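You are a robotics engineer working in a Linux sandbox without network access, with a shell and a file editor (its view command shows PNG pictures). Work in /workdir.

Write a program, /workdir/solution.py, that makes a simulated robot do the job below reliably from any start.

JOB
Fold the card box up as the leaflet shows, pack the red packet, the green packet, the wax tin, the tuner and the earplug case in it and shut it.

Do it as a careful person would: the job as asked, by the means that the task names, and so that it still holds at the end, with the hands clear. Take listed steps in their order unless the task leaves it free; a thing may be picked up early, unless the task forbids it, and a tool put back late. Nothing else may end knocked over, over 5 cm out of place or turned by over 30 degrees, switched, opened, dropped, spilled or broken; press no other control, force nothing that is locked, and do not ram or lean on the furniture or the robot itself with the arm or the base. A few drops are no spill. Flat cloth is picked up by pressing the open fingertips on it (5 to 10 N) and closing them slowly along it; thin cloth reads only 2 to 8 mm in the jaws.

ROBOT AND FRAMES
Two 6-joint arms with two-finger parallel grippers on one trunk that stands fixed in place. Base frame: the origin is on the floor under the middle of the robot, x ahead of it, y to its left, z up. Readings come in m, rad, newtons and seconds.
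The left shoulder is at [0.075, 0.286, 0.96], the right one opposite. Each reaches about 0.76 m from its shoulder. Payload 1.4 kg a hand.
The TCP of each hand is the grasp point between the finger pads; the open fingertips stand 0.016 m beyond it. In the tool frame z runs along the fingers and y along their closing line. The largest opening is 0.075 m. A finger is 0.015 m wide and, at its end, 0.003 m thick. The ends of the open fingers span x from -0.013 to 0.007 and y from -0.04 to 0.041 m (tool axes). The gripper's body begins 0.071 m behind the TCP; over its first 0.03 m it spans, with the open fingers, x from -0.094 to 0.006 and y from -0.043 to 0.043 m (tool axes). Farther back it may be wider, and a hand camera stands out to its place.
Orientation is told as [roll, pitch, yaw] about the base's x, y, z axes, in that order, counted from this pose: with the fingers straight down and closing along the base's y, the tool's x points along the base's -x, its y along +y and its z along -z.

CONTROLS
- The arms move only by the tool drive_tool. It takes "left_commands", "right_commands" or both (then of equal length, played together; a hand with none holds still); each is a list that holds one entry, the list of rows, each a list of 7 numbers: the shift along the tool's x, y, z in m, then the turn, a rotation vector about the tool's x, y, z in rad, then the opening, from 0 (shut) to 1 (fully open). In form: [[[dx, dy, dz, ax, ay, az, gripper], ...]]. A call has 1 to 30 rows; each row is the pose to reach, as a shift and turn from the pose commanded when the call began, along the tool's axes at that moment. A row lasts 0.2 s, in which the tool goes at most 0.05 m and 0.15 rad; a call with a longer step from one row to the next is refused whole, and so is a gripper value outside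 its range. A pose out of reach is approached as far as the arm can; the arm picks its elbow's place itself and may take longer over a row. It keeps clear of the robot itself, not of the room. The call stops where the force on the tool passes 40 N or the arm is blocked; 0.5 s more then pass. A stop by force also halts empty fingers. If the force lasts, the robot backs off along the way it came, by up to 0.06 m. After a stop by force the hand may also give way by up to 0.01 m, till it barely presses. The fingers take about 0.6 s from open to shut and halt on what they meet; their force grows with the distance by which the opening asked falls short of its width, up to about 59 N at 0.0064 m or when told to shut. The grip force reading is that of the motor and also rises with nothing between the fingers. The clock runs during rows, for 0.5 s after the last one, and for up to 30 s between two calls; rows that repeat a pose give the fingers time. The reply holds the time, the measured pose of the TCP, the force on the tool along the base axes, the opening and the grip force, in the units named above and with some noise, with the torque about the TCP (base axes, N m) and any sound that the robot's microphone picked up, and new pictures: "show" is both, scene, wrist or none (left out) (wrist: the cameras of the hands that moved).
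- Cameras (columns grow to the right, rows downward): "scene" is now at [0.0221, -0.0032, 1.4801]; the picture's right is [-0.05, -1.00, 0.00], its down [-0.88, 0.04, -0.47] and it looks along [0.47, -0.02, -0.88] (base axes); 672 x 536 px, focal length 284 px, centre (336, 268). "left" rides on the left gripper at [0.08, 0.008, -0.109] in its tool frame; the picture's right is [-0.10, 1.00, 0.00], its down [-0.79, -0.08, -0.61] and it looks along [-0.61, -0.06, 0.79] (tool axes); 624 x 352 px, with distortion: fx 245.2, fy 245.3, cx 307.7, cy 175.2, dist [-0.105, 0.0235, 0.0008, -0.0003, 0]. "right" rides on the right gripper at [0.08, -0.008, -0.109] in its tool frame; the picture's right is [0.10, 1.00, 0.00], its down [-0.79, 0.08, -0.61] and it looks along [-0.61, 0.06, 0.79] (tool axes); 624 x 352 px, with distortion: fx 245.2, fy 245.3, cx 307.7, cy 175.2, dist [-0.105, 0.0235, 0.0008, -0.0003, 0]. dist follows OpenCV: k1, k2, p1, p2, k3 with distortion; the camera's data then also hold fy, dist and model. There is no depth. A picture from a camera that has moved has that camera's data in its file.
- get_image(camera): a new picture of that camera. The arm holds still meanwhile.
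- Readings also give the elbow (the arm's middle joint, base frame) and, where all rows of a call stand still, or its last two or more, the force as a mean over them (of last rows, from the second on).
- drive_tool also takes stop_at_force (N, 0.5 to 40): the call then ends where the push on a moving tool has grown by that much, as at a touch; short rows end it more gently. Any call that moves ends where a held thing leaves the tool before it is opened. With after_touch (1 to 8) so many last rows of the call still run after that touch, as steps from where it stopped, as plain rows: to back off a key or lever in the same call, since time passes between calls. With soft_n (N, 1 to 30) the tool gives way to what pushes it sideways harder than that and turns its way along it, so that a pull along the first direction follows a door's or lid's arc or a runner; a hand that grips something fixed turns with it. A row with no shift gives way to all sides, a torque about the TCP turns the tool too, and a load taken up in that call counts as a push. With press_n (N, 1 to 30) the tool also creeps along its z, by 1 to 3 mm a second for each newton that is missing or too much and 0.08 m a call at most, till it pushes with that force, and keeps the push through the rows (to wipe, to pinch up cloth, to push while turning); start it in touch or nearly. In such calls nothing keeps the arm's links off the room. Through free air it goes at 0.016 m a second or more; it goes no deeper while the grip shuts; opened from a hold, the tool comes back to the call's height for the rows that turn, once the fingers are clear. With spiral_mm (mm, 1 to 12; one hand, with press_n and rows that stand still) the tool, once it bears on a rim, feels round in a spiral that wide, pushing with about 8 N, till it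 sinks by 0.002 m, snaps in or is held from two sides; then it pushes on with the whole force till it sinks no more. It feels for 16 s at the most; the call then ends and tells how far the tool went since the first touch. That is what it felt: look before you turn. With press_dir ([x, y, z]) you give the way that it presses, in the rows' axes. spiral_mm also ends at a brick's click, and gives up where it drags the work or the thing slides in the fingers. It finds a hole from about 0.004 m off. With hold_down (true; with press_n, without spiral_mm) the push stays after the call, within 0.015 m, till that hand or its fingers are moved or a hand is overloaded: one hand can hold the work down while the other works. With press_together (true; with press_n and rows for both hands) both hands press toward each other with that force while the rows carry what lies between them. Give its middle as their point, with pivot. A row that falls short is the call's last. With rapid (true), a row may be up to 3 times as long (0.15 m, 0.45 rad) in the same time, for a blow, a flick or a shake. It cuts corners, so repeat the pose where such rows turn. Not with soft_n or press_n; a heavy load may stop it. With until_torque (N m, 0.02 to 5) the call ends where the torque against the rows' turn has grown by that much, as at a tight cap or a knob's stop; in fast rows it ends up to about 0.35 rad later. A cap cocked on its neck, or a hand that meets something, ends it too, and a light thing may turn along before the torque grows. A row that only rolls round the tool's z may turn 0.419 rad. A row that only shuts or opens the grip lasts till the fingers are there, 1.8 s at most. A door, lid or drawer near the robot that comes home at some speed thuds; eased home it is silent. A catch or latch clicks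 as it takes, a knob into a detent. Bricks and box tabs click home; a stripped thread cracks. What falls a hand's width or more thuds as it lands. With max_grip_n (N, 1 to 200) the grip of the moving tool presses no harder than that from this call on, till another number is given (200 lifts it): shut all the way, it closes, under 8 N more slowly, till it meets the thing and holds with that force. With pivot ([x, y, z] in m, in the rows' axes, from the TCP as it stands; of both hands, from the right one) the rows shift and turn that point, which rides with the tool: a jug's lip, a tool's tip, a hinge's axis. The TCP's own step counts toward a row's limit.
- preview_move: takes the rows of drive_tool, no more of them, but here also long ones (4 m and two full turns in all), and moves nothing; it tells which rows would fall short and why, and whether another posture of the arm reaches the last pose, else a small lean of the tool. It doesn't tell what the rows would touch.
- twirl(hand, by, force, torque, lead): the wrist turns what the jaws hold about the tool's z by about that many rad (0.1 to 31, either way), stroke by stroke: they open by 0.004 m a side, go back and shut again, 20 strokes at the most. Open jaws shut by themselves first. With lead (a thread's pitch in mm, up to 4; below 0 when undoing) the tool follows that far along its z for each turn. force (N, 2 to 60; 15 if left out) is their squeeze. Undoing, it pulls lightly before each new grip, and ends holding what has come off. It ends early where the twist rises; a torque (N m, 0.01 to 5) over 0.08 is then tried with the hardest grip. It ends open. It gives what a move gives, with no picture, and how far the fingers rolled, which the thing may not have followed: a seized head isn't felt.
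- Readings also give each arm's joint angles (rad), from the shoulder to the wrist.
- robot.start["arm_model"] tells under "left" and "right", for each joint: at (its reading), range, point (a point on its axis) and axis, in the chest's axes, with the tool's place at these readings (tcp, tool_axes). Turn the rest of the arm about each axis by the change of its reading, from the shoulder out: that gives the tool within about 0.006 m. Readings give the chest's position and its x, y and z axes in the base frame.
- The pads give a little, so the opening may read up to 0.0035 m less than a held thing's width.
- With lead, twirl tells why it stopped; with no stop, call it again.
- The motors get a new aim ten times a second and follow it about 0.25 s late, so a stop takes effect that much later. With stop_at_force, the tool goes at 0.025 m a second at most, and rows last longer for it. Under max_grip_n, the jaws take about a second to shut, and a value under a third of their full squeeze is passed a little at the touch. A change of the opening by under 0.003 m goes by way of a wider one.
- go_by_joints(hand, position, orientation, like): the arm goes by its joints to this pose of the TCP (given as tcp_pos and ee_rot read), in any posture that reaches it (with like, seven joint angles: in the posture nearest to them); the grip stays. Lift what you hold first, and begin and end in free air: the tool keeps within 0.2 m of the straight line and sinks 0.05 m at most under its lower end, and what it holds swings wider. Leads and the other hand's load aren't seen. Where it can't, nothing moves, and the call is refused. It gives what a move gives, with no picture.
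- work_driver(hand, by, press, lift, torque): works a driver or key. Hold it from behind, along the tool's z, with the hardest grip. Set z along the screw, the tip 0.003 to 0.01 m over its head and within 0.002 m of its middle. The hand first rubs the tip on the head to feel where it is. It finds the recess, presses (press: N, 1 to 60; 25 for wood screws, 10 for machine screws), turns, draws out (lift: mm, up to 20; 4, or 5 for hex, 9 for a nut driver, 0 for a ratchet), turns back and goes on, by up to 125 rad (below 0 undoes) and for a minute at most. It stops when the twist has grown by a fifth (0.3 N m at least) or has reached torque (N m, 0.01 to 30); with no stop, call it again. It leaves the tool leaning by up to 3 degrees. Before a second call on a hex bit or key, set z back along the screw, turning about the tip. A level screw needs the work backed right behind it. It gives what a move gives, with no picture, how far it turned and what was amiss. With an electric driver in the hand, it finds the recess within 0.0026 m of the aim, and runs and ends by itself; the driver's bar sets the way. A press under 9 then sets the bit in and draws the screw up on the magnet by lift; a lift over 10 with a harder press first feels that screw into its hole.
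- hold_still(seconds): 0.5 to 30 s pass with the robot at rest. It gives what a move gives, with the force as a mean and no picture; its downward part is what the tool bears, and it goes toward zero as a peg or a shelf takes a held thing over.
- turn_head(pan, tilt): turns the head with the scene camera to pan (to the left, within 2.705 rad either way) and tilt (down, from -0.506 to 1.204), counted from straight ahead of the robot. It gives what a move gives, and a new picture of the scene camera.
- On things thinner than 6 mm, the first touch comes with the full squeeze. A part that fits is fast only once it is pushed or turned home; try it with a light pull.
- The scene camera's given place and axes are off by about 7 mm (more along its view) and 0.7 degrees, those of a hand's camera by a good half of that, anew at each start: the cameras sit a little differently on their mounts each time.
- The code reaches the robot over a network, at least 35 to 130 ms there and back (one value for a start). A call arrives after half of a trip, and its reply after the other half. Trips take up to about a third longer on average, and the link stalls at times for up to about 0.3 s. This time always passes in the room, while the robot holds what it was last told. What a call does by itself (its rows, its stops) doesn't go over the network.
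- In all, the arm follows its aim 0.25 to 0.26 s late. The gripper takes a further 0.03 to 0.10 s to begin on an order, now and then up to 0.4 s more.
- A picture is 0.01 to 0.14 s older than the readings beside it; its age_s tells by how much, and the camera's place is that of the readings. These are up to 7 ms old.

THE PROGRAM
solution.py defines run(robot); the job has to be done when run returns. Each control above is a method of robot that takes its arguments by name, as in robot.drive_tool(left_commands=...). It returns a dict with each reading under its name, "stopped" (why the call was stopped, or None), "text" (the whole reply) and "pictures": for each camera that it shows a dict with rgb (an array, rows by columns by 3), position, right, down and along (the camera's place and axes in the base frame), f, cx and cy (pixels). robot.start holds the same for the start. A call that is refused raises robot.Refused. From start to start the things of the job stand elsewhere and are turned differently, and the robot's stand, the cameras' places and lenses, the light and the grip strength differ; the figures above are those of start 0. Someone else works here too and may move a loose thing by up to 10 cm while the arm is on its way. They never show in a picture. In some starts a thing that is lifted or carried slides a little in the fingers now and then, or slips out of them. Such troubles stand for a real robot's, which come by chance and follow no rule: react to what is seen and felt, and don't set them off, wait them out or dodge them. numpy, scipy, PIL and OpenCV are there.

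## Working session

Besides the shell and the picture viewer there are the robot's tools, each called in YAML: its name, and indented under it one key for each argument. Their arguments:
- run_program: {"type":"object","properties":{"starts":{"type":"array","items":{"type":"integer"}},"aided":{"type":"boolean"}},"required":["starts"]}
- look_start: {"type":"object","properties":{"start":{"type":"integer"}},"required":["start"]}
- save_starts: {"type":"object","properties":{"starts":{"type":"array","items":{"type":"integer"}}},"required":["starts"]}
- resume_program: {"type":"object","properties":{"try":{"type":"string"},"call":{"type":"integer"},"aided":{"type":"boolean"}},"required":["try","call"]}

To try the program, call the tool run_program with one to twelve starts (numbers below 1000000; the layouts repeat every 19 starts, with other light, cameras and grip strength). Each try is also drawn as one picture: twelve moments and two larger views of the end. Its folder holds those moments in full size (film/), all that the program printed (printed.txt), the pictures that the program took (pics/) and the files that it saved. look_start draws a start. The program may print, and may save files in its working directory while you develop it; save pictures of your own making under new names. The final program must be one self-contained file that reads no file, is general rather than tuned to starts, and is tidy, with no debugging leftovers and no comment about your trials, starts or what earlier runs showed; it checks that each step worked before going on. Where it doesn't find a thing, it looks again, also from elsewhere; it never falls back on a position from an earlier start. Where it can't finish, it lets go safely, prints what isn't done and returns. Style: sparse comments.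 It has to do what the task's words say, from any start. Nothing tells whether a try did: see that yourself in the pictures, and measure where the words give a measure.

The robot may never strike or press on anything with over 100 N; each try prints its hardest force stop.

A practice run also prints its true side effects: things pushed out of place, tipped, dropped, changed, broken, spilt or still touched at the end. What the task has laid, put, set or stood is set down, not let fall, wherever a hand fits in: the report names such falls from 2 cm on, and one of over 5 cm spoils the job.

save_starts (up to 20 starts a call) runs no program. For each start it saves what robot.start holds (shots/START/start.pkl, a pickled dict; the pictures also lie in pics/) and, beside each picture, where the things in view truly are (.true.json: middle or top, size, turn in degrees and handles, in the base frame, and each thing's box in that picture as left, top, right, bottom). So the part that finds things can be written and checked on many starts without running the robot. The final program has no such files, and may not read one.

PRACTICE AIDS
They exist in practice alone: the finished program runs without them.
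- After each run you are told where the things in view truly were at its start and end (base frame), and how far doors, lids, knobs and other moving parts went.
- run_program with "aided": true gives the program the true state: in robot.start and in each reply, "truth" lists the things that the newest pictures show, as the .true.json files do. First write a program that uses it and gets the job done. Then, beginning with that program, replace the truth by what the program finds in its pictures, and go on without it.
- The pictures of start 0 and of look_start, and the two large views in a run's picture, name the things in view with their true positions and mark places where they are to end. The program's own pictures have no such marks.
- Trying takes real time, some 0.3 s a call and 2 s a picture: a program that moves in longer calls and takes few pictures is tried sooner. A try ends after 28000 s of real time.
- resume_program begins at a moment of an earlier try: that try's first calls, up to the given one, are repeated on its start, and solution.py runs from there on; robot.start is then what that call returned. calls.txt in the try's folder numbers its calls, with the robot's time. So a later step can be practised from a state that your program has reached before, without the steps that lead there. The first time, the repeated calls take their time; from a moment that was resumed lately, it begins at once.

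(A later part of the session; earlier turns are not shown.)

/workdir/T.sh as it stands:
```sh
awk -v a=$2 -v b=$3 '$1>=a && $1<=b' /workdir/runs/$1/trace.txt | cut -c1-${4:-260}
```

```bash
cd /workdir && cat src/p5_moves.py src/p5b_push.py; sed -n 1,230p src/p6_job.py
```

```text
def tool_axes(fingers, closing):
    return np.c_[cross(closing, fingers), closing, fingers]


def tip_pose(tips, fingers, closing, gap):
    return tips - FINGERTIP * fingers, tool_axes(fingers, closing), gap


def raised(pose, by):
    return pose[0] + by * UP, pose[1], pose[2]


def backed(pose, by):
    return pose[0] - by * pose[1][:, 2], pose[1], pose[2]


def opened(pose, gap):
    return pose[0], pose[1], gap


def off_table(pose):
    p, R, gap = pose
    lowest = p[2] + FINGERTIP * R[2, 2] - 0.007 * abs(R[2, 0]) - (gap / 2 + 0.003) * abs(R[2, 1])
    return raised(pose, max(0, TABLE + 0.002 - lowest))


def swing(start, end, step=12):
    return np.linspace(start, end, int(abs(end - start) / step) + 2)


class Crease:
    """Poses of a hand at one spot of a crease whose parent panel lies on the table."""

    def __init__(self, arm, box, name, spot, length):
        p, R = box.frame()
        self.arm, self.length, self.inset = arm, length, 0.0
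        self.place, self.way = p + R @ vec(*spot, 0) / 1000, R @ PANELS[name][2]
        self.flip = np.sign(cross(UP, self.way) @ (arm.base - self.place))
        self.slant = max(range(0, 31, 5), key=lambda slant: min(
            0.15, *(arm.margin(*self.hand(self.place + r * self.ray(a), a, 0, slant)[:2]) for a, r in ((36, 0.06), (150, 0.02)))))

    def ray(self, angle):
        return np.cos(np.radians(angle)) * self.way + np.sin(np.radians(angle)) * UP

    def hand(self, tips, angle, gap, slant=None):
        slant = np.radians(self.slant if slant is None else slant)
        back = np.cos(slant) * self.ray(angle) + np.sin(slant) * self.flip * cross(UP, self.way)
        return tip_pose(tips, -back, self.flip * self.ray(angle - 90), gap)

    def pinch(self, angle, press, spare=0.0):
        """One fingertip presses just inside the crease, the other is at the flap's edge."""
        sink = 0.00015 * press * UP
        inner = self.place - max(self.inset, 0.002 + min(spare, 0.005)) * self.way + CARD / 2 * UP - sink
        outer = self.place + (self.length + spare) * self.ray(angle) + CARD / 2 * self.ray(angle - 90) - 0.67 * sink
        tilt = np.degrees(np.arcsin(unit(outer - inner)[2]))
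        return self.arm.pushing(self.hand((inner + outer) / 2, 90 + tilt, np.linalg.norm(outer - inner), 0), -press * UP, inner)

    def grip(self, angle, radius, gap=0.0):
        """The pads on both faces of the flap."""
        return self.hand(self.place + radius * self.ray(angle), angle, gap)


def carried(pose, box, places):
    """The poses of a hand that slides the box through places given as x, y and yaw."""
    p, R, gap = pose
    path, last = [], vec(box['x'], box['y'], box['yaw'])
    for place in places:
        for x, y, yaw in np.linspace(last, place, len(swing(last[2], place[2])))[1:]:
            turn = rz(yaw - box['yaw'])
            path.append((vec(x, y, TABLE) + turn @ (p - box.at(0, 0, 0)), turn @ R, gap))
        last = place
    return path


def station(arm, spot, bearing, radius, yaw):
    """The box's place that has a spot of it at a bearing and radius from an arm, turned by yaw from that bearing."""
    centre = arm.root + rz(bearing) @ vec(radius, 0, 0) - rz(bearing + yaw) @ vec(*spot, 0) / 1000
    return vec(centre[0], centre[1], bearing + yaw)


def on_inner_wall(crease, front, top, inner, reach, off=0.0):
    total = front + top + inner
    return (crease.place + 0.045 * crease.ray(front) + 0.007 * crease.ray(front + top)
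            + reach * crease.ray(total) + off * crease.ray(total - 90))


def sprung(angle):
    """Where a crease comes to rest after it was bent this far."""
    return max(0, 0.58 * angle - 8)


class Clutter:
    """How far each place of the table is from the other things on it."""

    LOW, HIGH, STEP = vec(0.0, -0.5), vec(1.0, 0.8), 0.005

    def __init__(self, view, box):
        shade = np.log(view.rgb + 25)
        busy = cv2.morphologyEx(shade, cv2.MORPH_GRADIENT, np.ones((3, 3))).max(2)
        taken = np.uint8(view.plan(busy, self.LOW, self.HIGH, self.STEP, TABLE) > 0.25)
        card = np.zeros_like(taken)
        for _, _, _, outline in PANELS.values():
            cv2.fillPoly(card, [np.int32(self.cells(np.array([box.at(x, y, 0) for x, y in outline * 1000])))], 1)
        taken[cv2.dilate(card, np.ones((7, 7))) > 0] = 0
        taken[:int(TABLE_FROM / self.STEP)] = 0
        self.distance = cv2.distanceTransform(1 - taken, cv2.DIST_L2, 5) * self.STEP

    def cells(self, points):
        return ((points[..., :2] - self.LOW) / self.STEP)[..., ::-1]

    def gap(self, points):
        i, j = (np.clip(np.int32((points[..., k] - self.LOW[k]) / self.STEP), 0, n - 1) for k, n in enumerate(self.distance.shape))
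        return self.distance[i, j]

    def crowding(self, places, rim):
        """How much of an outline lies on or near other things when the box is at these places."""
        return np.maximum(0, 1 - self.gap(spread_out(places, rim)) / 0.02).mean(-1)


def spread_out(places, points):
    """Points of the box's frame on the table, for each row of x, y and yaw."""
    flat = (points[..., 0] + 1j * points[..., 1]) * np.exp(1j * np.radians(places[..., 2:]))
    return places[..., None, :2] + np.stack([flat.real, flat.imag], -1)


def pushes():
    """Ways to push the flat blank by an edge: the spot, the way inward, and the places it then goes through."""
    balance, gyration, found = vec(0, 0.054, 0), 0.132, []
    spots = [((136.5, y), (-1, 0)) for y in (-88, -45, 0, 45, 85)] + [((124.5, 200), (-1, 0)), ((87.5, -148), (-1, 0))]
    spots += [((x, 287), (0, -1)) for x in (12, 50)] + [((x, -167), (0, 1)) for x in (12, 50)]
    for (at, way), s, skew, length in itertools.product(spots, (1, -1), (-0.18, 0.18), (0.025, 0.05, 0.08, 0.12, 0.17, 0.22)):
        spot, inward = vec(s * at[0], at[1], 0) / 1000, vec(s * way[0], way[1], 0)
        force = inward + skew * cross(UP, inward)
        spin = cross(spot - balance, force)[2] / gyration ** 2
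        pole = balance + cross(UP, force) / spin
        turns = np.linspace(0, np.degrees(length / np.linalg.norm(spot - pole)) * np.sign(spin), 5)
        found.append((spot, inward, [[*(pole - rz(a) @ pole)[:2], a] for a in turns]))
    return [np.array(part) for part in zip(*found)]


def plan_push(arm, box, clutter):
    """The first of up to three pushes that bring the blank to its first station, as the fingertip's path."""
    spots, inward, steps = pushes()
    places, costs, firsts, best = box.place[None], np.zeros(1), None, (np.inf, 0)
    for _ in range(3):
        ways = np.concatenate([spread_out(places[:, None], steps), places[:, None, None, 2:] + steps[..., 2:]], -1)
        tips = spread_out(ways[:, :, [0, 0, 1, 2, 3, 4]], (spots[:, None] - inward[:, None] * np.c_[[0.022] + [0.004] * 5])[:, :, None])[..., 0, :]
        reach = np.linalg.norm(tips - arm.root[:2], axis=-1)
        barred = (reach < 0.21) | (reach > 0.57) | (tips[..., 0] < TABLE_FROM) | (clutter.gap(tips) < 0.025)
        barred = barred.any(-1) | ((reach[..., 1:] > 0.46) & (np.diff(reach) > 0.4 * np.linalg.norm(np.diff(tips, axis=2), axis=-1))).any(-1)
        cost = costs[:, None] + 1 + 100 * barred + 25 * clutter.crowding(ways[:, :, 1:], box.rim()).sum(-1)
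        cost = (cost + np.maximum(0, np.maximum(200 * (TABLE_FROM + 0.03 - ways[..., 0]), 30 * (ways[..., 1] - 0.3))).max(-1)).ravel()
        if firsts is None:
            paths, firsts = tips[0], np.arange(len(spots))
        else:
            firsts = np.repeat(firsts, len(spots))
        places = ways[:, :, -1].reshape(-1, 3)
        total = cost + np.interp(off_first_station(arm, places), (0, 0.65, 1.2, 12), (0, 0.5, 10, 55))
        order = np.argsort(total)
        best = min(best, (total[order[0]], firsts[order[0]]))
        keep = order[np.sort(np.unique(np.round(places[order] / [0.04, 0.04, 15]), axis=0, return_index=True)[1])[:30]]
        places, costs, firsts = places[keep], cost[keep], firsts[keep]
    note('plan', best[0]); PLAN[:] = [steps[best[1]]]
    if best[0] > 100:
        raise Trouble('the blank cannot be pushed into place')
    return np.c_[paths[best[1]], np.full(6, TABLE)]


def off_first_station(arm, places):
    """How far the left side's crease is from lying along a ray from the arm, in easy reach; up to 1 will do."""
    spot = spread_out(places, vec(-0.0915, 0.02)[None])[..., 0, :] - arm.root[:2]
    bearing = np.degrees(np.arctan2(spot[..., 1], spot[..., 0]))
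    return np.linalg.norm([(np.linalg.norm(spot, axis=-1) - 0.335) / 0.048, (bearing + 13) / 19,
                           wrap(places[..., 2] + 92 - bearing) / 17], 4, axis=0)
PLAN = []  #DEV


SETTING = 25
SIDES = {-1: 'left', 1: 'right'}
LOCKED = {'front': 89.5, 'top': 82, 'inner': 97, **{name: 89.5 for name in PANELS if name.endswith(('side', 'front ear'))}}


class Bench:
    """The hands, what is known of the box, and the moves that all folds share."""

    def __init__(self, robot):
        self.robot, self.hands = robot, Hands(robot)
        self.box = self.clutter = None
        self.working, self.further = [], collections.Counter()

    @property
    def left(self):
        return self.hands.arms['left']

    @property
    def right(self):
        return self.hands.arms['right']

    def achieve(self, what, creases, done, action, tries=8):
        """Repeat an action until its result is seen."""
        self.working = creases
        for _ in range(tries):
            if done():
                return
            mark(self, what)
            try:
                action()
            except Trouble as trouble:
                note('TROUBLE', str(trouble)[:70], trace(trouble))
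                print(f'{what}: {trouble}')
                self.recover()
        if not done():
            raise Failure(what)

    def recover(self):
        self.hands.withdraw()
        self.look()

    def expect(self, changes):
        self.box = self.box.changed(changes)

    def watch(self):
        for h in ('right', 'left'):
            self.hands.park(h)
        return [self.hands.picture(name) for name in ('scene', 'right', 'left')]

    def look(self, changes=None):
        """See how the box lies now; changes are the angles that the last move should have left."""
        fixed = LOCKED if self.hands.clicks else {}
        unsure = [name for name in (self.working if changes is None else changes) if name not in fixed]
        guess = self.box.changed({**(changes or {}), **fixed})
        loose = [name for name in PANELS if guess[name] > 35 and name not in (*unsure, *fixed, 'back', 'lid')]
        seen = track(self.watch(), guess, unsure, loose)
        self.box = seen.changed({name: (seen[name] + guess[name]) / 2 for name in unsure
                                 if abs(seen[name] - guess[name]) < 7 and name not in ('back', 'lid')})

    def find_flat(self):
        """Find the flat blank with the head's camera; tells how far it has moved."""
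        hands, before = self.hands, self.box
        for h in sorted(hands.arms, key=lambda h: -abs(hands.pose(h)[0][1])):
            hands.park(h, aside=True)
        for pan in (0.1, 0.4, -0.3):
            if hands.head is None:
                self.robot.turn_head(pan=pan, tilt=1.1)
                hands.hold(1)
            view = hands.picture('scene')
            box, score = find_outline(view, Box(0.4, 0.2, 0), range(-180, 180, 3))
            if score > 0.45:
                break
        else:
            raise Failure('finding the blank')
        self.box = refine([view], box, {'x': 0.02, 'y': 0.02, 'yaw': 5}, (6, 4, 3, 2))
        if hands.head is None and align_camera(view, self.box, 0.007, 0.012, (4, 3, 2)) is not None:
            hands.head = view.eye, view.axes
        self.clutter = Clutter(view, self.box)
        note('flat', score, self.box.place * [1e3, 1e3, 1], off_first_station(self.left, self.box.place))
        return np.inf if before is None else np.linalg.norm(self.box.at(0, 200, 0) - before.at(0, 200, 0))

    def learn_arm(self, h):
        for _ in range(3):
            try:
                calibrate(self.hands, h, self.box)
                good = True
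            except Trouble as trouble:
                note('TROUBLE', trouble)
                print(trouble)
                good = False
            if self.find_flat() < 0.003 and good:
                return
            self.hands.arms[h].error = Arm.PRIOR.copy()
        raise Failure(f'gauging the {h} arm')

    def push_blank(self):
        """Push the flat blank by an edge, with the fingertips sliding lightly on the table."""
        path = []
        for tip in plan_push(self.left, self.box, self.clutter):
            lean = np.interp(np.linalg.norm((tip - self.left.root)[:2]), (0.43, 0.57), (0, 36))
            R = rz(self.left.bearing(tip)) @ ry(-lean) @ DOWN
            path.append(self.left.pushing((tip - R @ [0.005, 0, FINGERTIP], R, 0.001), -3 * UP, tip))
        self.hands.travel('left', raised(path[0], 0.025))
        self.hands.go('left', path[0], *path, speed=0.05, wait=2)
        self.hands.go('left', raised(path[-1], 0.04), speed=0.08)

    def lay_blank(self):
        for _ in range(12):
            if off_first_station(self.left, self.box.place) < 1:
                return
            try:
                self.push_blank()
            except Trouble:
                self.hands.withdraw()
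            self.find_flat()
        raise Failure('pushing the blank into reach')

    def crease(self, name, spot, length=0.0):
        return Crease(self.left, self.box, name, spot, length)

    def lift_flap(self, crease, to=55, spare=0.005):
        """One fingertip pins the card by the crease while the other hooks the flap's edge and lifts it."""
        hands, above = self.hands, crease.pinch(0, 0, 0.005)
        hands.travel('left', raised(crease.pinch(0, 0, spare), 0.008), 0.1)
        hands.settle('left', raised(above, 0.005))
        hands.go('left', crease.pinch(0, 4, 0.005), crease.pinch(0, 4), crease.pinch(0, 4), crease.pinch(0, 21), speed=0.04)
        hands.go('left', opened(crease.pinch(0, 21), 0.02), max_grip_n=12, wait=3)
        for angle in swing(10, to):
            hands.go('left', opened(crease.pinch(angle, min(21, 29 - angle / 4)), 0.02), turn=0.3)
            if hands.gap('left') < crease.length - 0.01:
                break
        note(' lift', angle, round(hands.gap('left') * 1e3))
        hands.go('left', crease.pinch(angle - 5, 0, 0.007), raised(crease.pinch(angle / 2, 0, 0.007), 0.07))

    def grasp(self, *path):
        self.hands.go('left', *path, speed=0.06, max_grip_n=200, wait=4)
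        if not 0.0008 < self.hands.gap('left') < 0.0055:
            raise Trouble('the card is not between the fingers')

    def take_flap(self, crease, rest):
        """Get the pads on both faces of a raised flap; returns its angle and the fingertips' radius."""
        hands, angle = self.hands, max(rest, 36)
        edge = crease.place + crease.length * crease.ray(rest)
        overlap = min(crease.length - 0.014, 0.028, (edge[2] - TABLE - 0.008) / np.sin(np.radians(angle)))
        mouth = edge + crease.ray(angle + 90) * (0.008 if rest < 36 else 0)
        hands.travel('left', crease.hand(mouth + 0.02 * crease.ray(angle) + 0.03 * UP, max(angle, 50), 0.026), 0.1)
        hands.go('left', crease.hand(mouth + 0.015 * crease.ray(angle), angle, 0.026),
                 off_table(crease.hand(mouth - 0.004 * crease.ray(angle), angle, 0.026)),
                 off_table(crease.hand(mouth - overlap * crease.ray(angle), angle, 0.022)), speed=0.06)
        self.grasp(*[off_table(crease.grip(angle, crease.length - overlap, gap)) for gap in (0.016, 0.008, 0)])
        return angle, crease.length - overlap

    def let_go(self, h, gap=0.025):
        pose = opened(self.hands.aim(h), gap)
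        self.hands.go(h, pose, pose, pose, backed(pose, 0.04))

    def fold_flap(self, name, spot, length, to, most, slant=0):
        """Raise a flap, or bend a raised one so far over that it springs back to where it should stand."""
        crease = self.crease(name, spot, length)
        crease.slant = max(crease.slant, slant)
        if length * np.sin(np.radians(self.box[name])) < 0.0135:
            self.lift_flap(crease)
            return self.look({name: 23 + self.box[name] / 2})
        start, radius = self.take_flap(crease, self.box[name])
        deep = length - radius > 0.018
        end = min(most, to + self.further[name]) if deep else 85
        self.hands.go('left', *[crease.grip(a, radius) for a in swing(start, end)], wait=2)
        if deep:
            self.further[name] += 4
            for _ in range(self.further[name] // 4):
                self.hands.hold(SETTING)
        note(' bent', self.robot.true.get(name))
        self.hands.go('left', *[crease.grip(a, radius) for a in swing(end, sprung(end) + (10 if deep else 2))])
        self.let_go('left')
        self.look({name: sprung(end) + 9.5 * deep})

    def slide_box(self, *places):
        """Take the box by a standing side and slide it."""
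        box, grips = self.box, []
        for (y, slant), s, flip in itertools.product(((0, 0), (25, 0), (50, 0), (45, 18), (45, -18)), SIDES, (1, -1)):
            name = f'{SIDES[s]} side'
            if box[name] > 55 and (y < 30 or box[f'{SIDES[s]} back ear'] < 20):
                crease, angle = self.crease(name, (91.5 * s, y), 0.045), min(box[name] + 1, 90)
                crease.flip = flip
                grips.append(crease.hand(crease.place + 0.02 * crease.ray(angle), angle, 0, slant))
        if not grips:
            raise Trouble('no side stands to take the box by')
        grip = max(grips, key=lambda g: min(map(self.left.ease, [g, backed(g, 0.04), *carried(g, box, places), *carried(backed(g, 0.04), box, places)])))
        self.hands.travel('left', opened(backed(grip, 0.04), 0.03), 0.1)
        self.grasp(opened(grip, 0.03), grip)
        self.hands.go('left', grip, *self.left.as_far_as(carried(grip, box, places)), speed=0.12, turn=0.5, wait=1)
        p, R = self.hands.pose('left')
        turn = R @ grip[1].T
        self.expect(dict(zip(PLACE, (*(p + turn @ (box.at(0, 0, 0) - grip[0]))[:2], wrap(box['yaw'] + np.degrees(rotvec(turn)[2]))))))
        self.let_go('left')
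        self.look({})

    def bring(self, place, within=0.02):
        """Slide the box to a place, round the other things, unless it lies there."""
        for _ in range(4):
            here = self.box.place
            way = place - here
            if np.linalg.norm(way[:2]) < within and abs(way[2]) < 350 * within:
                return
            goal = here + way / np.ceil(abs(way[2]) / 135 + 1e-6)

            def cost(aside):
                places = np.vstack([np.linspace(end, (here + goal) / 2 + aside, 6) for end in (here, goal)])
                return self.clutter.crowding(places, self.box.rim()).sum() + np.linalg.norm(aside) + (places[-1, 0] < 0.3)
            aside = min((vec(x, y, 0) for x in (0, -0.04) for y in (0, -0.04, 0.04) if abs(way[2]) > 40 or x == y == 0), key=cost)
            self.slide_box((here + goal) / 2 + aside, goal)

    def near_arm(self, x, y, yaw):
        """A place for the box, following the left arm's own offset."""
        return vec(max(x + self.left.error[6], TABLE_FROM + 0.02), y + self.left.error[7], yaw)

    def pin(self, h, y, press):
        """Shut fingertips pin the card, leaning toward their own arm."""
        crease = Crease(self.hands.arms[h], self.box, *(('back', (-15, y)) if h == 'left' else ('front', (10, y))), 0)
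        pose = crease.hand(crease.place + 0.003 * UP, 48, 0, 0)
        self.hands.travel(h, raised(pose, 0.02), 0.1)
        self.hands.go(h, pose, crease.arm.pushing(pose, -press * UP, crease.place), speed=0.08)
        return pose


class Folder(Bench):
    """The folds of the leaflet."""
```

```bash
cd /workdir && sed -n 231,480p src/p6_job.py; cat src/p8_main.py
```

```text
    def fold_side(self, s):
        name = f'{SIDES[s]} side'
        if s > 0:
            self.bring(station(self.left, (91.5, 20), -22, 0.31, -90), 0.035)
        elif self.box[name] < 12 and off_first_station(self.left, self.box.place) > 1.25:
            self.lay_blank()
        self.fold_flap(name, (91.5 * s, 20), 0.045, 140, 143)

    def swing_ear(self, side, end):
        """One fingertip pins the flat wall while the other swings the ear in."""
        self.bring(self.near_arm(0.315, 0.17, -68) if end > 0 else self.near_arm(0.35, 0.19, 10))
        box, hands, name = self.box, self.hands, f"{SIDES[side]} {'back' if end > 0 else 'front'} ear"
        pin = box.at(35 * side, 92 if end > 0 else -108, 3)

        def compass(angle, press):
            foot = pin - 0.0001 * press * UP
            span = box.at((91.5 - 40 * np.sin(np.radians(angle))) * side, (68.5 + 40 * np.cos(np.radians(angle))) * end, 3) - pin
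            span += np.interp(angle, (70, 105), (0.14, 0.45)) * np.linalg.norm(span) * UP
            closing = unit(span)
            pose = tip_pose(foot + span / 2, unit(closing * closing[2] - UP), -side * end * closing, np.linalg.norm(span))
            return self.left.pushing(pose, -press * UP, foot)
        arc = swing(0, (140 if end > 0 else 120) + min(self.further[name], 8))
        hands.travel('left', raised(compass(-26, 0), 0.05), 0.1)
        hands.go('left', raised(compass(-26, 0), 0.008), speed=0.08, max_grip_n=200)
        hands.go('left', compass(-26, 16), *[compass(a, 16) for a in arc], speed=0.05, turn=0.5, wait=2)
        self.further[name] += 4
        hands.hold(SETTING)
        note(' swung', self.robot.true.get(name))
        hands.go('left', *[compass(a, 16) for a in swing(arc[-1], 48)], compass(48, 0), raised(compass(48, 0), 0.07), speed=0.1)
        self.look({name: 93 if end > 0 else 76})

    def curl_front(self):
        """Bend the crease at the top of the front wall while that wall is pinned flat."""
        self.bring(station(self.left, (-22, -116.5), -20, 0.3, 8))
        hands = self.hands
        if self.box['top'] + self.box['inner'] < 13:
            crease = self.crease('top', (-22, -116.5), 0.0495)
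            # A fingertip on the narrow top strip would leave all of the bend to the next crease.
            crease.inset = 0.009
            self.lift_flap(crease)
            self.expect({'inner': 5})
            return self.look({'top': 14})
        crease = Crease(self.right, self.box, 'top', (50, -116.5), 0.0495)
        crease.flip = 1

        def curling(angle, push, radius=0.03):
            tip = crease.place + radius * crease.ray(angle) + 0.002 * crease.ray(angle - 90)
            return self.right.pushing(crease.hand(tip + 0.01 * crease.ray(130), 40, 0.02, -5), push * crease.ray(angle + 90), tip)
        held = self.pin('left', -104, 20)
        hands.travel('right', backed(curling(8, 0, 0.055), 0.05), 0.1)
        hands.go('right', curling(8, 0, 0.055), max_grip_n=30)
        push = 8 + min(self.further['top'], 2)
        self.further['top'] += 1
        hands.go('right', curling(12, 1, 0.04), curling(25, 4, 0.033), *[curling(a, push, 0.032) for a in (40, 55, 70)],
                 *[curling(a, 7) for a in range(85, 131, 15)], speed=0.05, wait=2)
        hands.hold(10)
        note(' curled', self.robot.true.get('top'), self.robot.true.get('inner'))
        hands.go('right', curling(100, 2), curling(70, 0), backed(curling(60, 0), 0.04))
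        hands.go('left', held, backed(held, 0.06))
        self.expect({'inner': 10})
        self.look({'top': 66})

    def hold_side(self, side, press):
        """The left hand grips a side, sets it upright and holds the box down by it."""
        crease = self.crease(f'{SIDES[side]} side', (91.5 * side, 58), 0.045)
        start, upright = (crease.hand(crease.place + 0.024 * crease.ray(a), a, 0, 25 * side * crease.flip) for a in (80, 92))
        self.hands.travel('left', opened(backed(start, 0.04), 0.03), 0.1)
        self.hands.go('left', opened(start, 0.03), start, max_grip_n=200, wait=3)
        self.hands.go('left', self.left.pushing(upright, -press * UP - crease.way, upright[0]), speed=0.08)
        return upright

    def seat_front(self):
        """Press on the standing double wall until its tabs drop into their slots, squeezing it again if need be."""
        hands, crease = self.hands, self.crease('front', (0, -68))

        def over(height, gap, turn=0):
            return crease.place + (height + FINGERTIP) * UP, rz(self.box['yaw'] + turn) @ DOWN, gap
        if self.further['front']:
            hands.travel('left', over(0.06, 0.04), 0.1)
            hands.go('left', over(0.008, 0.04), speed=0.06, max_grip_n=200)
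            hands.go('left', over(0.008, 0), wait=6)
            hands.go('left', *[over(0.008, 0.04)] * 4, over(0.06, 0.04))
        self.further['front'] += 1
        ridge = over(0.046, 0.07, -90)
        hands.travel('left', raised(ridge, 0.02), 0.1)
        hands.go('left', ridge, self.left.pushing(ridge, -18 * UP, ridge[0]), speed=0.04, wait=4)
        hands.go('left', ridge, raised(ridge, 0.04), speed=0.08)
        self.look()

    def roll_front(self):
        """Raise the front wall, roll the inner wall over the ears and squeeze its tabs home."""
        if self.box['front'] > 72:
            return self.seat_front()
        if self.box['front'] < 13:
            self.bring(station(self.left, (-22, -116.5), -20, 0.3, 8), 0.05)
            self.lift_flap(self.crease('front', (-18, -71.5), 0.047), spare=0.02)
            return self.look({'front': 22})
        self.bring(self.near_arm(0.36, 0.16, -20), 0.015)
        hands, crease = self.hands, Crease(self.right, self.box, 'front', (30, -71.5), 0.045)
        crease.flip, rest = 1, max(22, self.box['front'])

        def raising(front, push):
            tip = crease.place + np.interp(rest, (22, 35), (0.038, 0.033)) * crease.ray(front) + 0.002 * crease.ray(front - 90)
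            return self.right.pushing(crease.hand(tip + 0.035 * crease.ray(130), 40, 0.07, -5), push * crease.ray(front + 95), tip)

        def rolling(top, inner, angle):
            tip, across = on_inner_wall(crease, 90, top, inner, 0.031, CARD / 2), crease.ray(angle - 90)
            gap = (CARD / 2 - (tip - crease.place) @ crease.way) / (across @ crease.way)
            return crease.hand(tip + gap / 2 * across, angle, gap, -18)

        def astride(height, width, gap, slant=-18):
            return crease.hand(crease.place + height * UP - (width - CARD) / 2 * crease.way, 88, gap, slant)

        def lean(pose, push, press, **options):
            hands.go('right', self.right.pushing(pose, -push * crease.way - press * UP, pose[0]), speed=0.06, **options)
        held = self.pin('left', 35, 18)
        hands.travel('right', backed(raising(rest - 10, 0), 0.06), 0.1)
        hands.go('right', raising(rest - 10, 0), max_grip_n=200)
        hands.go('right', *[raising(a, np.interp(a - rest, (2, 18, 66), (2.5, 5, 7.8))) for a in swing(rest + 2, 88, 16)], speed=0.06)
        if np.linalg.norm(hands.pose('right')[0] - raising(88, 0)[0]) > 0.028:
            raise Trouble('the finger slid off the front wall')
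        lean(rolling(65, 12, 50), 7, 2)
        lean(rolling(80, 15, 58), 6, 6)
        hands.go('left', held)
        hands.go('left', self.hold_side(-1, 0))
        self.let_go('left')
        held = self.hold_side(1, 8)
        note(' held', self.robot.news())
        lean(rolling(90, 30, 76), 2, 4)
        lean(rolling(90, 60, 88), 2, 4)
        lean(astride(0.006, 0.034, 0.034), 2, 4, wait=3)
        lean(astride(0.006, 0.034, 0.034), 2, 0)
        lean(astride(0.006, 0.012, 0), 1, 0, wait=5)
        for slant in (-8, -22, -8, -18):
            lean(astride(0.007, 0.01, 0, slant), 1, 0)
        note(' squeezed', hands.gap('right') * 1e3, self.robot.news())
        lean(astride(0.007, 0.01, 0), 1, 0, max_grip_n=10, wait=5)
        hands.move({'right': [astride(0.007, 0.01, 0)], 'left': [held]})
        self.let_go('left')
        self.let_go('right', 0.04)
        self.look({'front': 88, 'top': 72, 'inner': 105})

    def fold_tuck(self):
        self.bring(station(self.left, (-20, 249.5), 12, 0.29, 0), 0.03)
        self.fold_flap('flap', (-20, 249.5), 0.0375, 120, 128)

    def fold_wing(self, s):
        self.bring(station(self.left, (86.5 * s, 195), *((2, 0.3) if s > 0 else (-20, 0.32)), 90), 0.03)
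        self.fold_flap(f'{SIDES[s]} wing', (86.5 * s, 203), 0.038, 151, 153, 14)

    def lid_spot(self, hinge, back, lid, radius):
        return hinge.place + 0.045 * hinge.ray(back) + radius * hinge.ray(back + lid) + CARD / 2 * hinge.ray(back + lid - 90)

    def tipping(self, back, lid, push, radius=0.115, gap=0.0):
        """A left fingertip on the outside of the lid."""
        hinge = self.crease('back', (-10, 71.5))
        tip = self.lid_spot(hinge, back, lid, radius)
        return self.left.pushing(hinge.hand(tip + gap / 2 * hinge.ray(-50), 40, gap, 10), push * hinge.ray(back + lid + 100), tip)

    def stand_lid(self):
        """Reach behind the open lid and push it upright."""
        back, lid = self.box['back'], self.box['lid']
        self.hands.travel('left', self.tipping(back, lid - 9, 0, 0.17), 0.2)
        self.hands.go('left', self.tipping(back, lid - 9, 0),
                      *[self.tipping(a, lid, 1.2) for a in swing(back, 91)], speed=0.1)

    def raise_back(self):
        """Lift the lid by its flap, or push it on until the back wall stands."""
        self.bring(self.near_arm(0.33, 0.15, -5), 0.025)
        hands, start, flap = self.hands, self.box['back'], self.box['flap']
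        crease = self.crease('back', (-20, 71.5))

        def grip(back, gap=0.0):
            return crease.hand(crease.place + 0.178 * crease.ray(back) + 0.016 * crease.ray(back + flap), back + flap, gap, 0)
        held = self.pin('right', 0, 9)
        if start < 15:
            hands.travel('left', backed(grip(start, 0.03), 0.04), 0.1)
            self.grasp(grip(start, 0.03), grip(start))
            arc = self.left.as_far_as(map(grip, swing(30, 64, 4)))
            hands.go('left', *map(grip, swing(start, 30)), *arc, wait=2)
            hands.hold(SETTING)
            hands.go('left', *arc[::-1], grip(30))
            self.let_go('left')
        else:
            self.stand_lid()
            hands.go('left', self.tipping(92, 10, 1.5), wait=2)
            hands.hold(SETTING)
            note(' up', self.robot.true.get('back'), self.robot.true.get('lid'))
            hands.go('left', *[self.tipping(a, 0, 0) for a in swing(92, 40)], self.tipping(40, 0, 0, 0.18), speed=0.1)
        hands.go('right', held, backed(held, 0.09))
        self.look({'back': 22 if start < 15 else 46})

    def shut(self):
        """The left hand folds the lid down and backs the box while the right pushes the flap in."""
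        hands, rest, start = self.hands, self.box['flap'], min(self.box['lid'], 35)
        hinge, wall = self.crease('back', (-10, 71.5)), Crease(self.right, self.box, 'front', (-10, -71.5), 0)

        def on_lid(lid, push, backing=0):
            tip = self.lid_spot(hinge, 90, lid, 0.062)
            span = hinge.place + 0.004 * hinge.way + 0.0355 * UP - tip
            pose = hinge.hand(tip + span / 2, 90 + np.degrees(np.arcsin(unit(span)[2])), np.linalg.norm(span), 10)
            return self.left.pushing(pose, push * hinge.ray(lid + 180) - backing * hinge.way, tip)

        def on_flap(lid, flap, push):
            total = 90 + lid + flap
            tip = hinge.place + 0.045 * UP + 0.133 * hinge.ray(90 + lid) + 0.023 * hinge.ray(total) + 0.003 * hinge.ray(total - 90)
            return self.right.pushing(wall.hand(tip, 42, 0, 0), push * hinge.ray(total + 90), tip)
        stop = wall.hand(wall.place + 0.034 * UP + 0.004 * wall.way, 42, 0, 0)
        hands.travel('right', backed(stop, 0.03), 0.1)
        hands.go('right', stop)
        self.stand_lid()
        hands.move({'left': [self.tipping(90, start + (35 - start) * t, 1 + 2 * t, 0.115 - 0.053 * t, 0.07 * t) for t in np.linspace(0, 1, 5)]
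                    + [on_lid(a, 3) for a in swing(43, 63)],
                    'right': [self.right.pushing(stop, -1.5 * wall.way, stop[0])]}, speed=0.08)
        hands.go('right', backed(stop, 0.04), raised(backed(stop, 0.04), 0.05), on_flap(63, rest - 35, 0))
        hands.go('right', on_flap(63, rest - 5, 0))
        for flap in (85, 100, 118):
            push = max(0, flap - rest) / 9
            hands.move({'left': [on_lid(63, 3, 0.7 * push)], 'right': [on_flap(63, flap, push)]}, speed=0.06)
        note(' pushed', self.robot.news())
        for lid in (70, 79):
            hands.move({'left': [on_lid(lid, 6, 0.7 * push)], 'right': [on_flap(lid, 118, push)]}, speed=0.04)
        hands.move({'left': [on_lid(80, 5)], 'right': [on_flap(79, 100, 0), backed(on_flap(77, 90, 0), 0.06)]}, speed=0.08)
        for push in range(4, 13, 2):
            hands.go('left', on_lid(90, push), speed=0.05, wait=5)
            if hands.pose('left')[0][2] < on_lid(90, 0)[0][2] + 0.001:
                break
        hands.hold(SETTING)
        hands.go('left', on_lid(90, 0), backed(opened(on_lid(90, 0), OPENING), 0.12), speed=0.06)
        self.look({'back': 88, 'lid': 92, 'flap': 87})

    def fold_up(self):
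        def fold(name, least, action, *arguments):
            self.achieve(f'folding the {name}', [name], lambda: self.box[name] > least, lambda: action(*arguments))
        for s in SIDES:
            fold(f'{SIDES[s]} side', 75, self.fold_side, s)
        for s in (1, -1):
            fold(f'{SIDES[s]} front ear', 63, self.swing_ear, s, -1)
        self.achieve('bending the top of the front wall', ['top'], lambda: self.box['top'] + self.box['inner'] > 58, self.curl_front)
        self.achieve('locking the front wall', ['front', 'top', 'inner'],
                     lambda: self.hands.clicks and self.further['front'], self.roll_front)
        fold('flap', 58, self.fold_tuck)
        for s in (1, -1):
            fold(f'{SIDES[s]} wing', 83.5, self.fold_wing, s)
        for s in (1, -1):
            fold(f'{SIDES[s]} back ear', 87, self.swing_ear, s, 1)
        fold('back', 35, self.raise_back)


PLAINLY = 1.15


class Job(Folder):
    """The whole job: folding, packing and shutting."""

    def __init__(self, robot):
        super().__init__(robot)
        self.goods, self.grey, self.taken, self.packed = {}, {}, set(), set()

    def prepare(self):
        self.find_flat()
        self.learn_arm('left')
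        self.lay_blank()
        self.learn_arm('right')

    def seek(self, camera, things, reach):
        view = self.hands.picture(camera)
        if camera not in self.grey:
            self.grey[camera] = table_colour(view)
        likely = find_tray(view) if camera == 'scene' else things[0].place
        names = [thing.name for thing in things]
        known, found = [other for name, other in self.goods.items() if name not in names], []
        for thing in things:
            found.append(find_thing(view, self.grey[camera], thing, reach, [likely] + [self.box.place] * (thing.name in self.taken),
                                    [other.place for other in known + found if other and other.score > PLAINLY]))
        return found

    def record(self, name, thing):
        """A thing counts as packed at its own place in the box, or after many attempts anywhere in it."""
        self.goods[name] = thing
        self.packed.discard(name)
        if thing and name in self.taken:
            astray = np.linalg.norm(thing.place - slot(self.box, name).place)
            if astray < 0.018 or self.further[name] > 4 and thing.lies_in(self.box):
                self.packed.add(name)

    def find_goods(self):
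        """Find the goods with the head's camera; the right hand's camera looks round for any that it misses."""
        self.hands.park('right', aside=True)
        for name, thing in zip(GOODS, self.seek('scene', [Thing(name, (0.48, -0.12), 0) for name in GOODS], vec(0.28, 0.42))):
            # The walls hide packed things in part, so only a plain sighting counts for those.
            if name not in self.packed or thing and thing.score > PLAINLY:
                self.record(name, thing)
        for place in (self.box.at(0, -30, 0), (0.45, -0.08), (0.52, -0.3), (0.35, -0.2)):
            missing = [Thing(name, place, 0) for name in GOODS if not self.goods[name]]
            if missing:
                note('missing', [thing.name for thing in missing])
                with contextlib.suppress(Trouble):
                    self.hands.travel('right', raised(missing[0].grip(self.right.bearing(place), 25, OPENING), 0.12), 0.14, wait=2)
                    for thing in filter(None, self.seek('right', missing, 0.17)):
                        self.record(thing.name, thing)

    def approach(self, name):
        """Bring the right hand over a thing, following it with that hand's camera; returns the plan for it."""
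        hands, thing = self.hands, self.goods[name]
        others = [other for other in self.goods.values() if other not in (None, thing)]
        for looks in range(5):
            if thing is None or looks and thing.score < 1.1 - 0.1 * self.further[name]:
                raise Trouble('it is not to be seen')
            grip, path, put = plan_packing(self.right, self.box, thing, others)
            note(' ', name[:5], thing.score, thing.place[:2] * 1e3, thing.yaw, PLAN)
            above, (p, R, _) = opened(raised(grip, 0.055), OPENING), hands.aim('right')
            if np.linalg.norm(above[0] - p) < 0.025 and np.linalg.norm(rotvec(R.T @ above[1])) < 0.6:
                return grip, path, put
            hands.travel('right', above, wait=2)
            thing, = self.seek('right', [thing], 0.12)
        raise Trouble('it does not stay in one place')

    def pack(self, name):
        """Take one thing with the right hand and set it down in the box."""
        self.further[name] += 1
        hands, (grip, path, put) = self.hands, self.approach(name)
        hands.go('right', raised(grip, 0.05))
        hands.settle('right', raised(grip, 0.02), 0.002)
        hands.go('right', opened(hands.settle('right', grip, 0.002), 0), max_grip_n=25, wait=6)
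        note('  grip', hands.gap('right') * 1e3, hands.squeeze('right'), (hands.pose('right')[0] - grip[0]) * 1e3)
        width = hands.gap('right')
        if width < 0.012 or self.further[name] < 4 and abs(width - grip[2] + 0.017) > 0.005:
            raise Trouble('it is not between the fingers')
        self.taken.add(name)
        hands.settle('right', path[0], 0.004, carrying=True)
        hands.go('right', *path[1:], speed=0.07, wait=1, carrying=True)
        hands.settle('right', opened(raised(put, 0.021), 0), 0.002, carrying=True)
        down = hands.settle('right', opened(raised(put, -0.001), 0), 0.003, carrying=True)
        note('  put', hands.gap('right') * 1e3, (hands.pose('right')[0] - put[0]) * 1e3)
        if hands.gap('right') < width - 0.008:
            raise Trouble('it slipped out of the fingers')
        laid = Thing(name, slot(self.box, name).place + hands.pose('right')[0] - put[0], self.box['yaw'])
        hands.go('right', opened(down, put[2]), wait=4)
        hands.go('right', raised(put, 0.02), raised(put, 0.06), speed=0.08)
        self.look({})
        self.record(name, laid)
        self.find_goods()

    def recover(self):
        super().recover()
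        if self.goods and not self.working:
            self.find_goods()

    def fill(self):
        self.find_goods()
        for name in [*GOODS] * 2:
            self.achieve(f'packing the {name}', [], lambda: name in self.packed, lambda: self.pack(name))

    def close(self):
        self.achieve('shutting the lid', ['back', 'lid', 'flap'], lambda: self.box['back'] + self.box['lid'] > 174, self.shut, 4)


def run(robot):
    job = Job(robot)
    stages = {'laying out the blank': job.prepare, 'folding the box up': job.fold_up, 'packing': job.fill, 'shutting': job.close}
    try:
        for name, stage in list(stages.items()):
            stage()
            del stages[name]
        print('The box is folded, packed and shut.')
    except Exception as reason:
        job.hands.withdraw()
        print(f"Gave up at: {reason}. Not done: {', '.join(stages)}.")
```

```bash
cd /workdir && cat runs/088_start38/log.txt | cut -c1-200
```

```text
flat 0.84 [399.8 178.1 -97.4] 0.81
cal left 10 0.9 off [ 0.1 -0.2  1.2  1.  -1.1 -0.7] base [ 6.6  0.9 -0.4] sag [ 1.3  1.4  7.   7.  11.5] cam [ 1.  -1.1  0. ]
cal left 11 0.84 off [ 0.1 -0.1  1.2  0.9 -1.1 -0.7] base [6.8 1.1 0.5] sag [1.2 1.4 8.  7.2 8.9] cam [ 1.  -1.1  0.1]
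flat 0.84 [399.8 178.1 -97.5] 0.67
cal right 11 1.19 off [-0.1  0.8 -1.1 -0.8  1.2  3. ] base [-15.4  -2.4   0.5] sag [0.7 1.4 7.  8.5 0.2] cam [ 0.6 -1.1  1.2]
cal right 11 1.17 off [-0.1  0.8 -1.2 -0.8  1.2  3. ] base [-15.4  -2.4   0.4] sag [0.7 1.4 6.8 8.2 0.6] cam [ 0.6 -1.1  1.1]
flat 0.85 [399.8 178.1 -97.4] 0.67
@53 left side
 lift 55.0 41
  > x=404 y=180 yaw=-97 ls=23
@70 left side
 bent 137.8
  > ls=82
@81 right side
  > x=375 y=276 yaw=-111
 lift 55.0 41
  > rs=23 ?rs24
@106 right side
 bent 138.9
  > rs=83
@117 right front ear
  > x=367 y=192 yaw=10
 swung 121.9
  > rs=74 rfe=72 ?rfe58
@135 right front ear
 swung 121.0
  > y=201 rs=68 ?rfe73
@144 left front ear
 swung 129.4
  > ls=73 lfe=76 ?lfe85
@153 bending the top of the front wall
  > x=396 y=311 yaw=-11 rs=73 !lfe+9
 lift 55.0 45
  > top=12 !lfe+9 ?top11
@177 bending the top of the front wall
 curled 15.4 -0.4
  > x=389 yaw=-6 top=15 !lfe+9 ?top8
@190 bending the top of the front wall
unreachable (18, 20, array([403.7,  94.7, 777.1]), array([  45.8,   44.4,  118.2,  -28.5,   66.9, -115. ]))
TROUBLE the right hand cannot reach ['achieve:32', 'curl_front:280']
  > y=318 !lfe+9
@199 bending the top of the front wall
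 curled 37.1 0.5
  > top=34 !lfe+9 ?top25
@213 bending the top of the front wall
 curled 37.6 0.9
  >  !lfe+9 ?top26
@227 bending the top of the front wall
 curled 38.3 1.0
  >  !lfe+9 ?top28
@241 bending the top of the front wall
unreachable (18, 20, array([402.8,  93.4, 777.1]), array([  45.8,   44.3,  118.6,  -28.7,   66.9, -115. ]))
TROUBLE the right hand cannot reach ['achieve:32', 'curl_front:280']
  >  !lfe+9
@250 bending the top of the front wall
 curled 38.6 0.9
  >  !lfe+9 ?top26
ERR ['fold_up:469', 'achieve:38'] Failure('bending the top of the front wall')
END 264 calls 684 s wall 20 s cpu
```

```bash
cd /workdir && sh T.sh 088_start38 160 228; ls runs/088_start38 runs/088_start38/pics | head -120 | tr '\n' ' '; grep -h -B1 -A1 curled runs/088*/log.txt | grep -v '^--' | cut -c1-100
```

```text
163 lift_flap:126 l(-20,-140,16) e(2,-0,6) F(2,1,1) g63.9/0 
164 lift_flap:127 l(-21,-139,10) e(1,0,4) F(-3,1,3) g63.9/0 
165 lift_flap:127 l(-21,-139,7) e(1,0,3) F(-1,0,1) g63.9/0 
166 lift_flap:128 l(-22,-139,0) e(11,4,29) F(1,-2,22) g59.1/0 
167 lift_flap:129 l(-22,-139,0) e(11,5,29) F(2,-1,21) g57.9/10 
168 lift_flap:131 l(-22,-137,4) e(12,-2,29) F(-3,-1,22) g57.5/7 top=6 inner=6
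169 lift_flap:131 l(-22,-135,9) e(12,-9,31) F(1,-1,20) g56.7/8 top=13 inner=12
170 lift_flap:131 l(-22,-132,13) e(10,-15,35) F(-2,-1,22) g55.2/9 top=22 inner=15
171 lift_flap:131 l(-22,-131,17) e(5,-19,36) F(2,-2,16) g51.9/4 top=32
172 lift_flap:131 l(-22,-131,19) e(2,-23,36) F(-1,-4,14) g44.9/10 top=36
173 lift_flap:135 l(-25,-138,81) e(-3,-1,-4) F(0,0,-1) g63.8/0 top=12 inner=-1
174 watch:49 l(-120,92,167) e(0,-0,1) F(4,3,0) g74.9/0 
178 pin:223 l(-14,-102,28) e(1,2,4) F(-3,-1,2) g24.1/0 
179 pin:224 l(-14,-97,1) e(3,-23,45) F(-3,-0,20) g0.0/0 
180 curl_front:280 r(47,-206,47) e(1,-3,0) F(-0,-0,2) g19.5/0 
181 curl_front:281 r(51,-167,18) e(1,-2,3) F(-3,-4,3) g19.5/0 
182 curl_front:284 r(33,-90,25) e(1,0,4) F(0,-3,2) g19.5/0 y=319 yaw=-6 top=15
184 curl_front:288 r(43,-156,58) e(-3,2,-2) F(2,3,-3) g19.5/0 
185 curl_front:289 l(-16,-68,48) e(-1,-4,-1) F(0,0,-1) g0.0/0 x=389
186 watch:49 r(-19,-474,187) e(3,2,0) F(-2,-1,-0) g74.5/0 
187 watch:49 l(-119,91,167) e(1,-0,1) F(1,1,0) g74.8/0 
191 pin:223 l(-13,-101,27) e(2,3,2) F(2,1,-1) g21.0/0 
192 pin:224 l(-14,-98,1) e(5,-24,44) F(-0,0,20) g0.0/0 
193 recover:41 l(-13,-107,11) e(0,-8,10) F(0,0,4) g19.3/0 
194 recover:41 l(-16,-76,29) e(-2,-3,-2) F(3,-0,-3) g19.5/0 
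195 recover:41 l(-17,-75,80) e(-3,-2,-1) F(-1,-1,-3) g19.5/0 
196 recover:41 l(-105,97,167) e(-0,-1,1) F(3,4,0) g74.9/0 
200 pin:223 l(-14,-103,28) e(1,1,4) F(-2,-1,1) g27.0/0 
201 pin:224 l(-16,-97,1) e(3,-24,45) F(-3,1,21) g0.0/0 
202 curl_front:280 r(45,-204,49) e(-0,-1,2) F(-0,-1,0) g20.0/0 
203 curl_front:281 r(51,-165,19) e(1,-1,4) F(-2,-5,3) g20.0/0 
204 curl_front:284 r(34,-81,50) e(3,5,22) F(-0,-3,3) g20.0/0 top=37
205 curl_front:284 r(34,-81,48) e(4,8,29) F(-4,-9,7) g20.0/0 
207 curl_front:288 r(44,-156,58) e(-2,1,-2) F(2,5,-4) g20.0/0 top=34
208 curl_front:289 l(-17,-65,48) e(-2,-1,-1) F(-2,-2,-0) g0.0/0 
209 watch:49 r(-53,-475,187) e(-0,2,0) F(1,1,0) g74.9/0 
210 watch:49 l(-104,95,165) e(1,-1,-1) F(1,1,-0) g75.1/0 
214 pin:223 l(-12,-100,27) e(3,4,2) F(1,0,-0) g20.8/0 
215 pin:224 l(-12,-97,1) e(7,-23,45) F(2,2,19) g0.0/0 
216 curl_front:280 r(46,-205,49) e(0,-2,2) F(-1,-1,1) g19.9/0 
217 curl_front:281 r(51,-168,17) e(1,-3,2) F(-2,-4,4) g19.9/0 
218 curl_front:284 r(33,-83,47) e(1,-0,4) F(-3,-5,2) g19.9/0 top=38
219 curl_front:284 r(32,-82,45) e(3,7,26) F(-3,-10,7) g20.1/0 
221 curl_front:288 r(46,-154,58) e(-0,4,-2) F(2,3,-3) g19.9/0 top=35
222 curl_front:289 l(-15,-68,49) e(0,-4,-0) F(-0,1,-1) g0.0/0 
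223 watch:49 r(-55,-475,186) e(-0,1,-0) F(1,1,-0) g74.6/0 
224 watch:49 l(-105,96,166) e(-1,-1,0) F(2,2,0) g75.0/0 
228 pin:223 l(-13,-101,27) e(2,3,2) F(4,2,-2) g24.1/0 
runs/088_start38: calls.txt film film.png log.txt look070.pkl look081.pkl look089.pkl look106.pkl look117.pkl look126.pkl look135.pkl look144.pkl look153.pkl look162.pkl look177.pkl look190.pkl look199.pkl look213.pkl look227.pkl look241.pkl look250.pkl look264.pkl pics printed.txt solution.py state106.pkl state117.pkl state135.pkl state144.pkl state153.pkl state177.pkl state190.pkl state199.pkl state213.pkl state227.pkl state241.pkl state250.pkl state53.pkl state70.pkl state81.pkl trace.txt  runs/088_start38/pics: 000_left.json 000_left.png 000_right.json 000_right.png 000_scene.json 000_scene.png 004_scene.json 004_scene.png 006_scene.json 006_scene.png 009_left.json 009_left.png 011_left.json 011_left.png 014_left.json 014_left.png 016_left.json 016_left.png 019_left.json 019_left.png 021_left.json 021_left.png 024_left.json 024_left.png 026_left.json 026_left.png 029_left.json 029_left.png 031_left.json 031_left.png 034_left.json 034_left.png 037_scene.json 037_scene.png 040_right.json 040_right.png 042_right.json 042_right.png 044_right.json 044_right.png 047_right.json 047_right.png 049_right.json 049_right.png 052_right.json 052_right.png 054_right.json 054_right.png 057_right.json 057_right.png 059_right.json 059_right.png 062_right.json 062_right.png 064_right.json 064_right.png 067_scene.json 067_scene.png 086_scene.json 086_scene.png 087_right.json 087_right.png 088_left.json 088_left.png 099_scene.json 099_scene.png 100_right.json 100_right.png 101_left.json 101_left.png 108_scene.json 108_scene.png 109_right.json 109_right.png 110_left.json 110_left.png @177 bending the top of the front wall
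 curled 15.4 -0.4
  > x=389 yaw=-6 top=15 !lfe+9 ?top8
@199 bending the top of the front wall
 curled 37.1 0.5
  > top=34 !lfe+9 ?top25
@213 bending the top of the front wall
 curled 37.6 0.9
  >  !lfe+9 ?top26
@227 bending the top of the front wall
 curled 38.3 1.0
  >  !lfe+9 ?top28
@250 bending the top of the front wall
 curled 38.6 0.9
  >  !lfe+9 ?top26
@238 bending the top of the front wall
 curled 108.8 22.5
  > top=60 !lfe+9 ?top63
@193 bending the top of the front wall
 curled 114.1 15.7
  > top=62 ?top63
@185 bending the top of the front wall
 curled 120.9 10.4
  > top=67 ?top64
@214 bending the top of the front wall
 curled 98.5 33.2
  > top=54 ?top63
@238 bending the top of the front wall
 curled 103.4 27.5
  > top=57 ?top64
@189 bending the top of the front wall
 curled 110.2 18.8
  > top=60 ?top63
@248 bending the top of the front wall
 curled 106.5 27.9
  > top=55 ?top57
@242 bending the top of the front wall
 curled 102.1 29.5
  > top=57 ?top64
@218 bending the top of the front wall
 curled 101.8 30.2
  > top=55 ?top65
```

```bash
cd /workdir && for s in 40 41 42 47 48 49 52 54 56; do echo == $s; grep -E 'curl_front:28[014]|pin:224' runs/088_start$s/trace.txt | head -5 | cut -c1-140; done
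```

```text
== 40
240 pin:224 l(-15,-95,4) e(-4,-22,44) F(-1,1,21) g0.0/17 
241 curl_front:280 r(44,-205,47) e(-1,-2,0) F(-1,-2,2) g20.2/0 
242 curl_front:281 r(50,-165,19) e(0,-0,4) F(-1,-4,3) g20.2/0 
243 curl_front:284 r(42,-83,48) e(8,7,26) F(-2,-10,7) g20.2/0 rfe=77 top=108 inner=23
278 pin:224 l(-17,38,3) e(-6,-25,42) F(0,2,15) g0.1/40 
== 41
195 pin:224 l(-15,-97,2) e(1,-24,44) F(1,2,18) g0.2/6 
196 curl_front:280 r(46,-205,47) e(0,-2,0) F(0,-2,2) g20.2/0 
197 curl_front:281 r(49,-166,18) e(-1,-1,3) F(-1,-4,3) g20.2/0 
198 curl_front:284 r(44,-82,50) e(10,7,27) F(-2,-9,8) g19.6/0 rfe=76 inner=16 top=114
247 pin:224 l(-16,39,2) e(-2,-23,43) F(-2,-2,16) g0.1/42 
== 42
187 pin:224 l(-14,-95,2) e(3,-22,44) F(-2,2,20) g0.1/0 
188 curl_front:280 r(46,-206,48) e(1,-3,1) F(-2,-2,3) g19.6/0 
189 curl_front:281 r(52,-165,18) e(2,-1,3) F(-2,-4,3) g19.6/0 
190 curl_front:284 r(49,-85,45) e(16,4,22) F(-0,-4,4) g19.5/0 top=121 inner=10
223 pin:224 l(-14,40,2) e(1,-21,43) F(-0,-1,17) g0.0/29 
== 47
216 pin:224 l(-15,-97,1) e(2,-24,46) F(1,2,20) g0.0/4 
217 curl_front:280 r(45,-205,49) e(-1,-2,2) F(1,-0,2) g20.2/0 
218 curl_front:281 r(52,-164,20) e(2,1,5) F(-2,-3,2) g20.2/0 
219 curl_front:284 r(43,-82,50) e(11,8,28) F(-3,-9,5) g20.2/0 top=97 inner=35 lfe=76 rfe=76
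253 pin:224 l(-14,39,1) e(2,-23,44) F(-1,-1,16) g0.0/43 
== 48
240 pin:224 l(-14,-97,2) e(2,-24,46) F(1,2,18) g0.0/0 
241 curl_front:280 r(45,-205,47) e(-0,-2,0) F(-1,-4,2) g20.2/0 
242 curl_front:281 r(50,-164,17) e(0,0,2) F(-1,-5,3) g20.2/0 
243 curl_front:284 r(42,-83,48) e(9,7,27) F(-2,-9,7) g20.2/0 top=102 inner=28 rfe=76
276 pin:224 l(-14,39,2) e(1,-22,45) F(-2,-3,18) g0.0/41 
== 49
191 pin:224 l(-14,-98,2) e(3,-24,46) F(2,2,19) g0.0/1 
192 curl_front:280 r(44,-204,47) e(-1,-1,0) F(-2,-3,2) g20.4/0 
193 curl_front:281 r(50,-165,17) e(-0,-0,2) F(-2,-4,2) g20.4/0 
194 curl_front:284 r(41,-82,50) e(9,7,29) F(-3,-10,7) g20.4/0 top=110 inner=19 rfe=75
227 pin:224 l(-16,40,2) e(0,-22,46) F(-3,-2,18) g0.2/40 
== 52
250 pin:224 l(-13,-97,0) e(5,-23,44) F(1,-0,18) g0.1/0 
251 curl_front:280 r(44,-206,48) e(-1,-3,1) F(-0,-2,3) g20.1/0 
252 curl_front:281 r(50,-166,19) e(0,-2,4) F(-1,-4,4) g20.1/0 
253 curl_front:284 r(48,-83,46) e(15,6,24) F(-0,-5,5) g19.8/0 top=105 inner=30 rfe=78 lfe=78
297 pin:224 l(-16,40,0) e(0,-21,43) F(-0,0,16) g0.0/36 
== 54
244 pin:224 l(-14,-97,5) e(-0,-24,46) F(2,2,18) g0.0/44 
245 curl_front:280 r(46,-204,47) e(0,-1,0) F(-2,-3,0) g20.2/0 
246 curl_front:281 r(51,-164,17) e(1,0,2) F(-1,0,1) g20.2/0 
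247 curl_front:284 r(43,-82,49) e(9,7,26) F(-2,-9,7) g20.2/0 lfe=76 inner=30 top=101 rfe=76
281 pin:224 l(-15,39,5) e(-1,-23,44) F(-0,-1,17) g0.1/44 
== 56
220 pin:224 l(-15,-97,2) e(-0,-24,44) F(3,3,17) g0.3/32 
221 curl_front:280 r(46,-204,47) e(1,-1,0) F(-0,-0,1) g20.2/0 
222 curl_front:281 r(51,-164,17) e(2,1,2) F(-2,-4,3) g20.2/0 
223 curl_front:284 r(50,-85,46) e(16,5,24) F(0,-4,4) g20.1/0 rfe=76 top=99 inner=33
258 pin:224 l(-15,39,2) e(-2,-23,42) F(-3,-2,17) g0.1/44 
```

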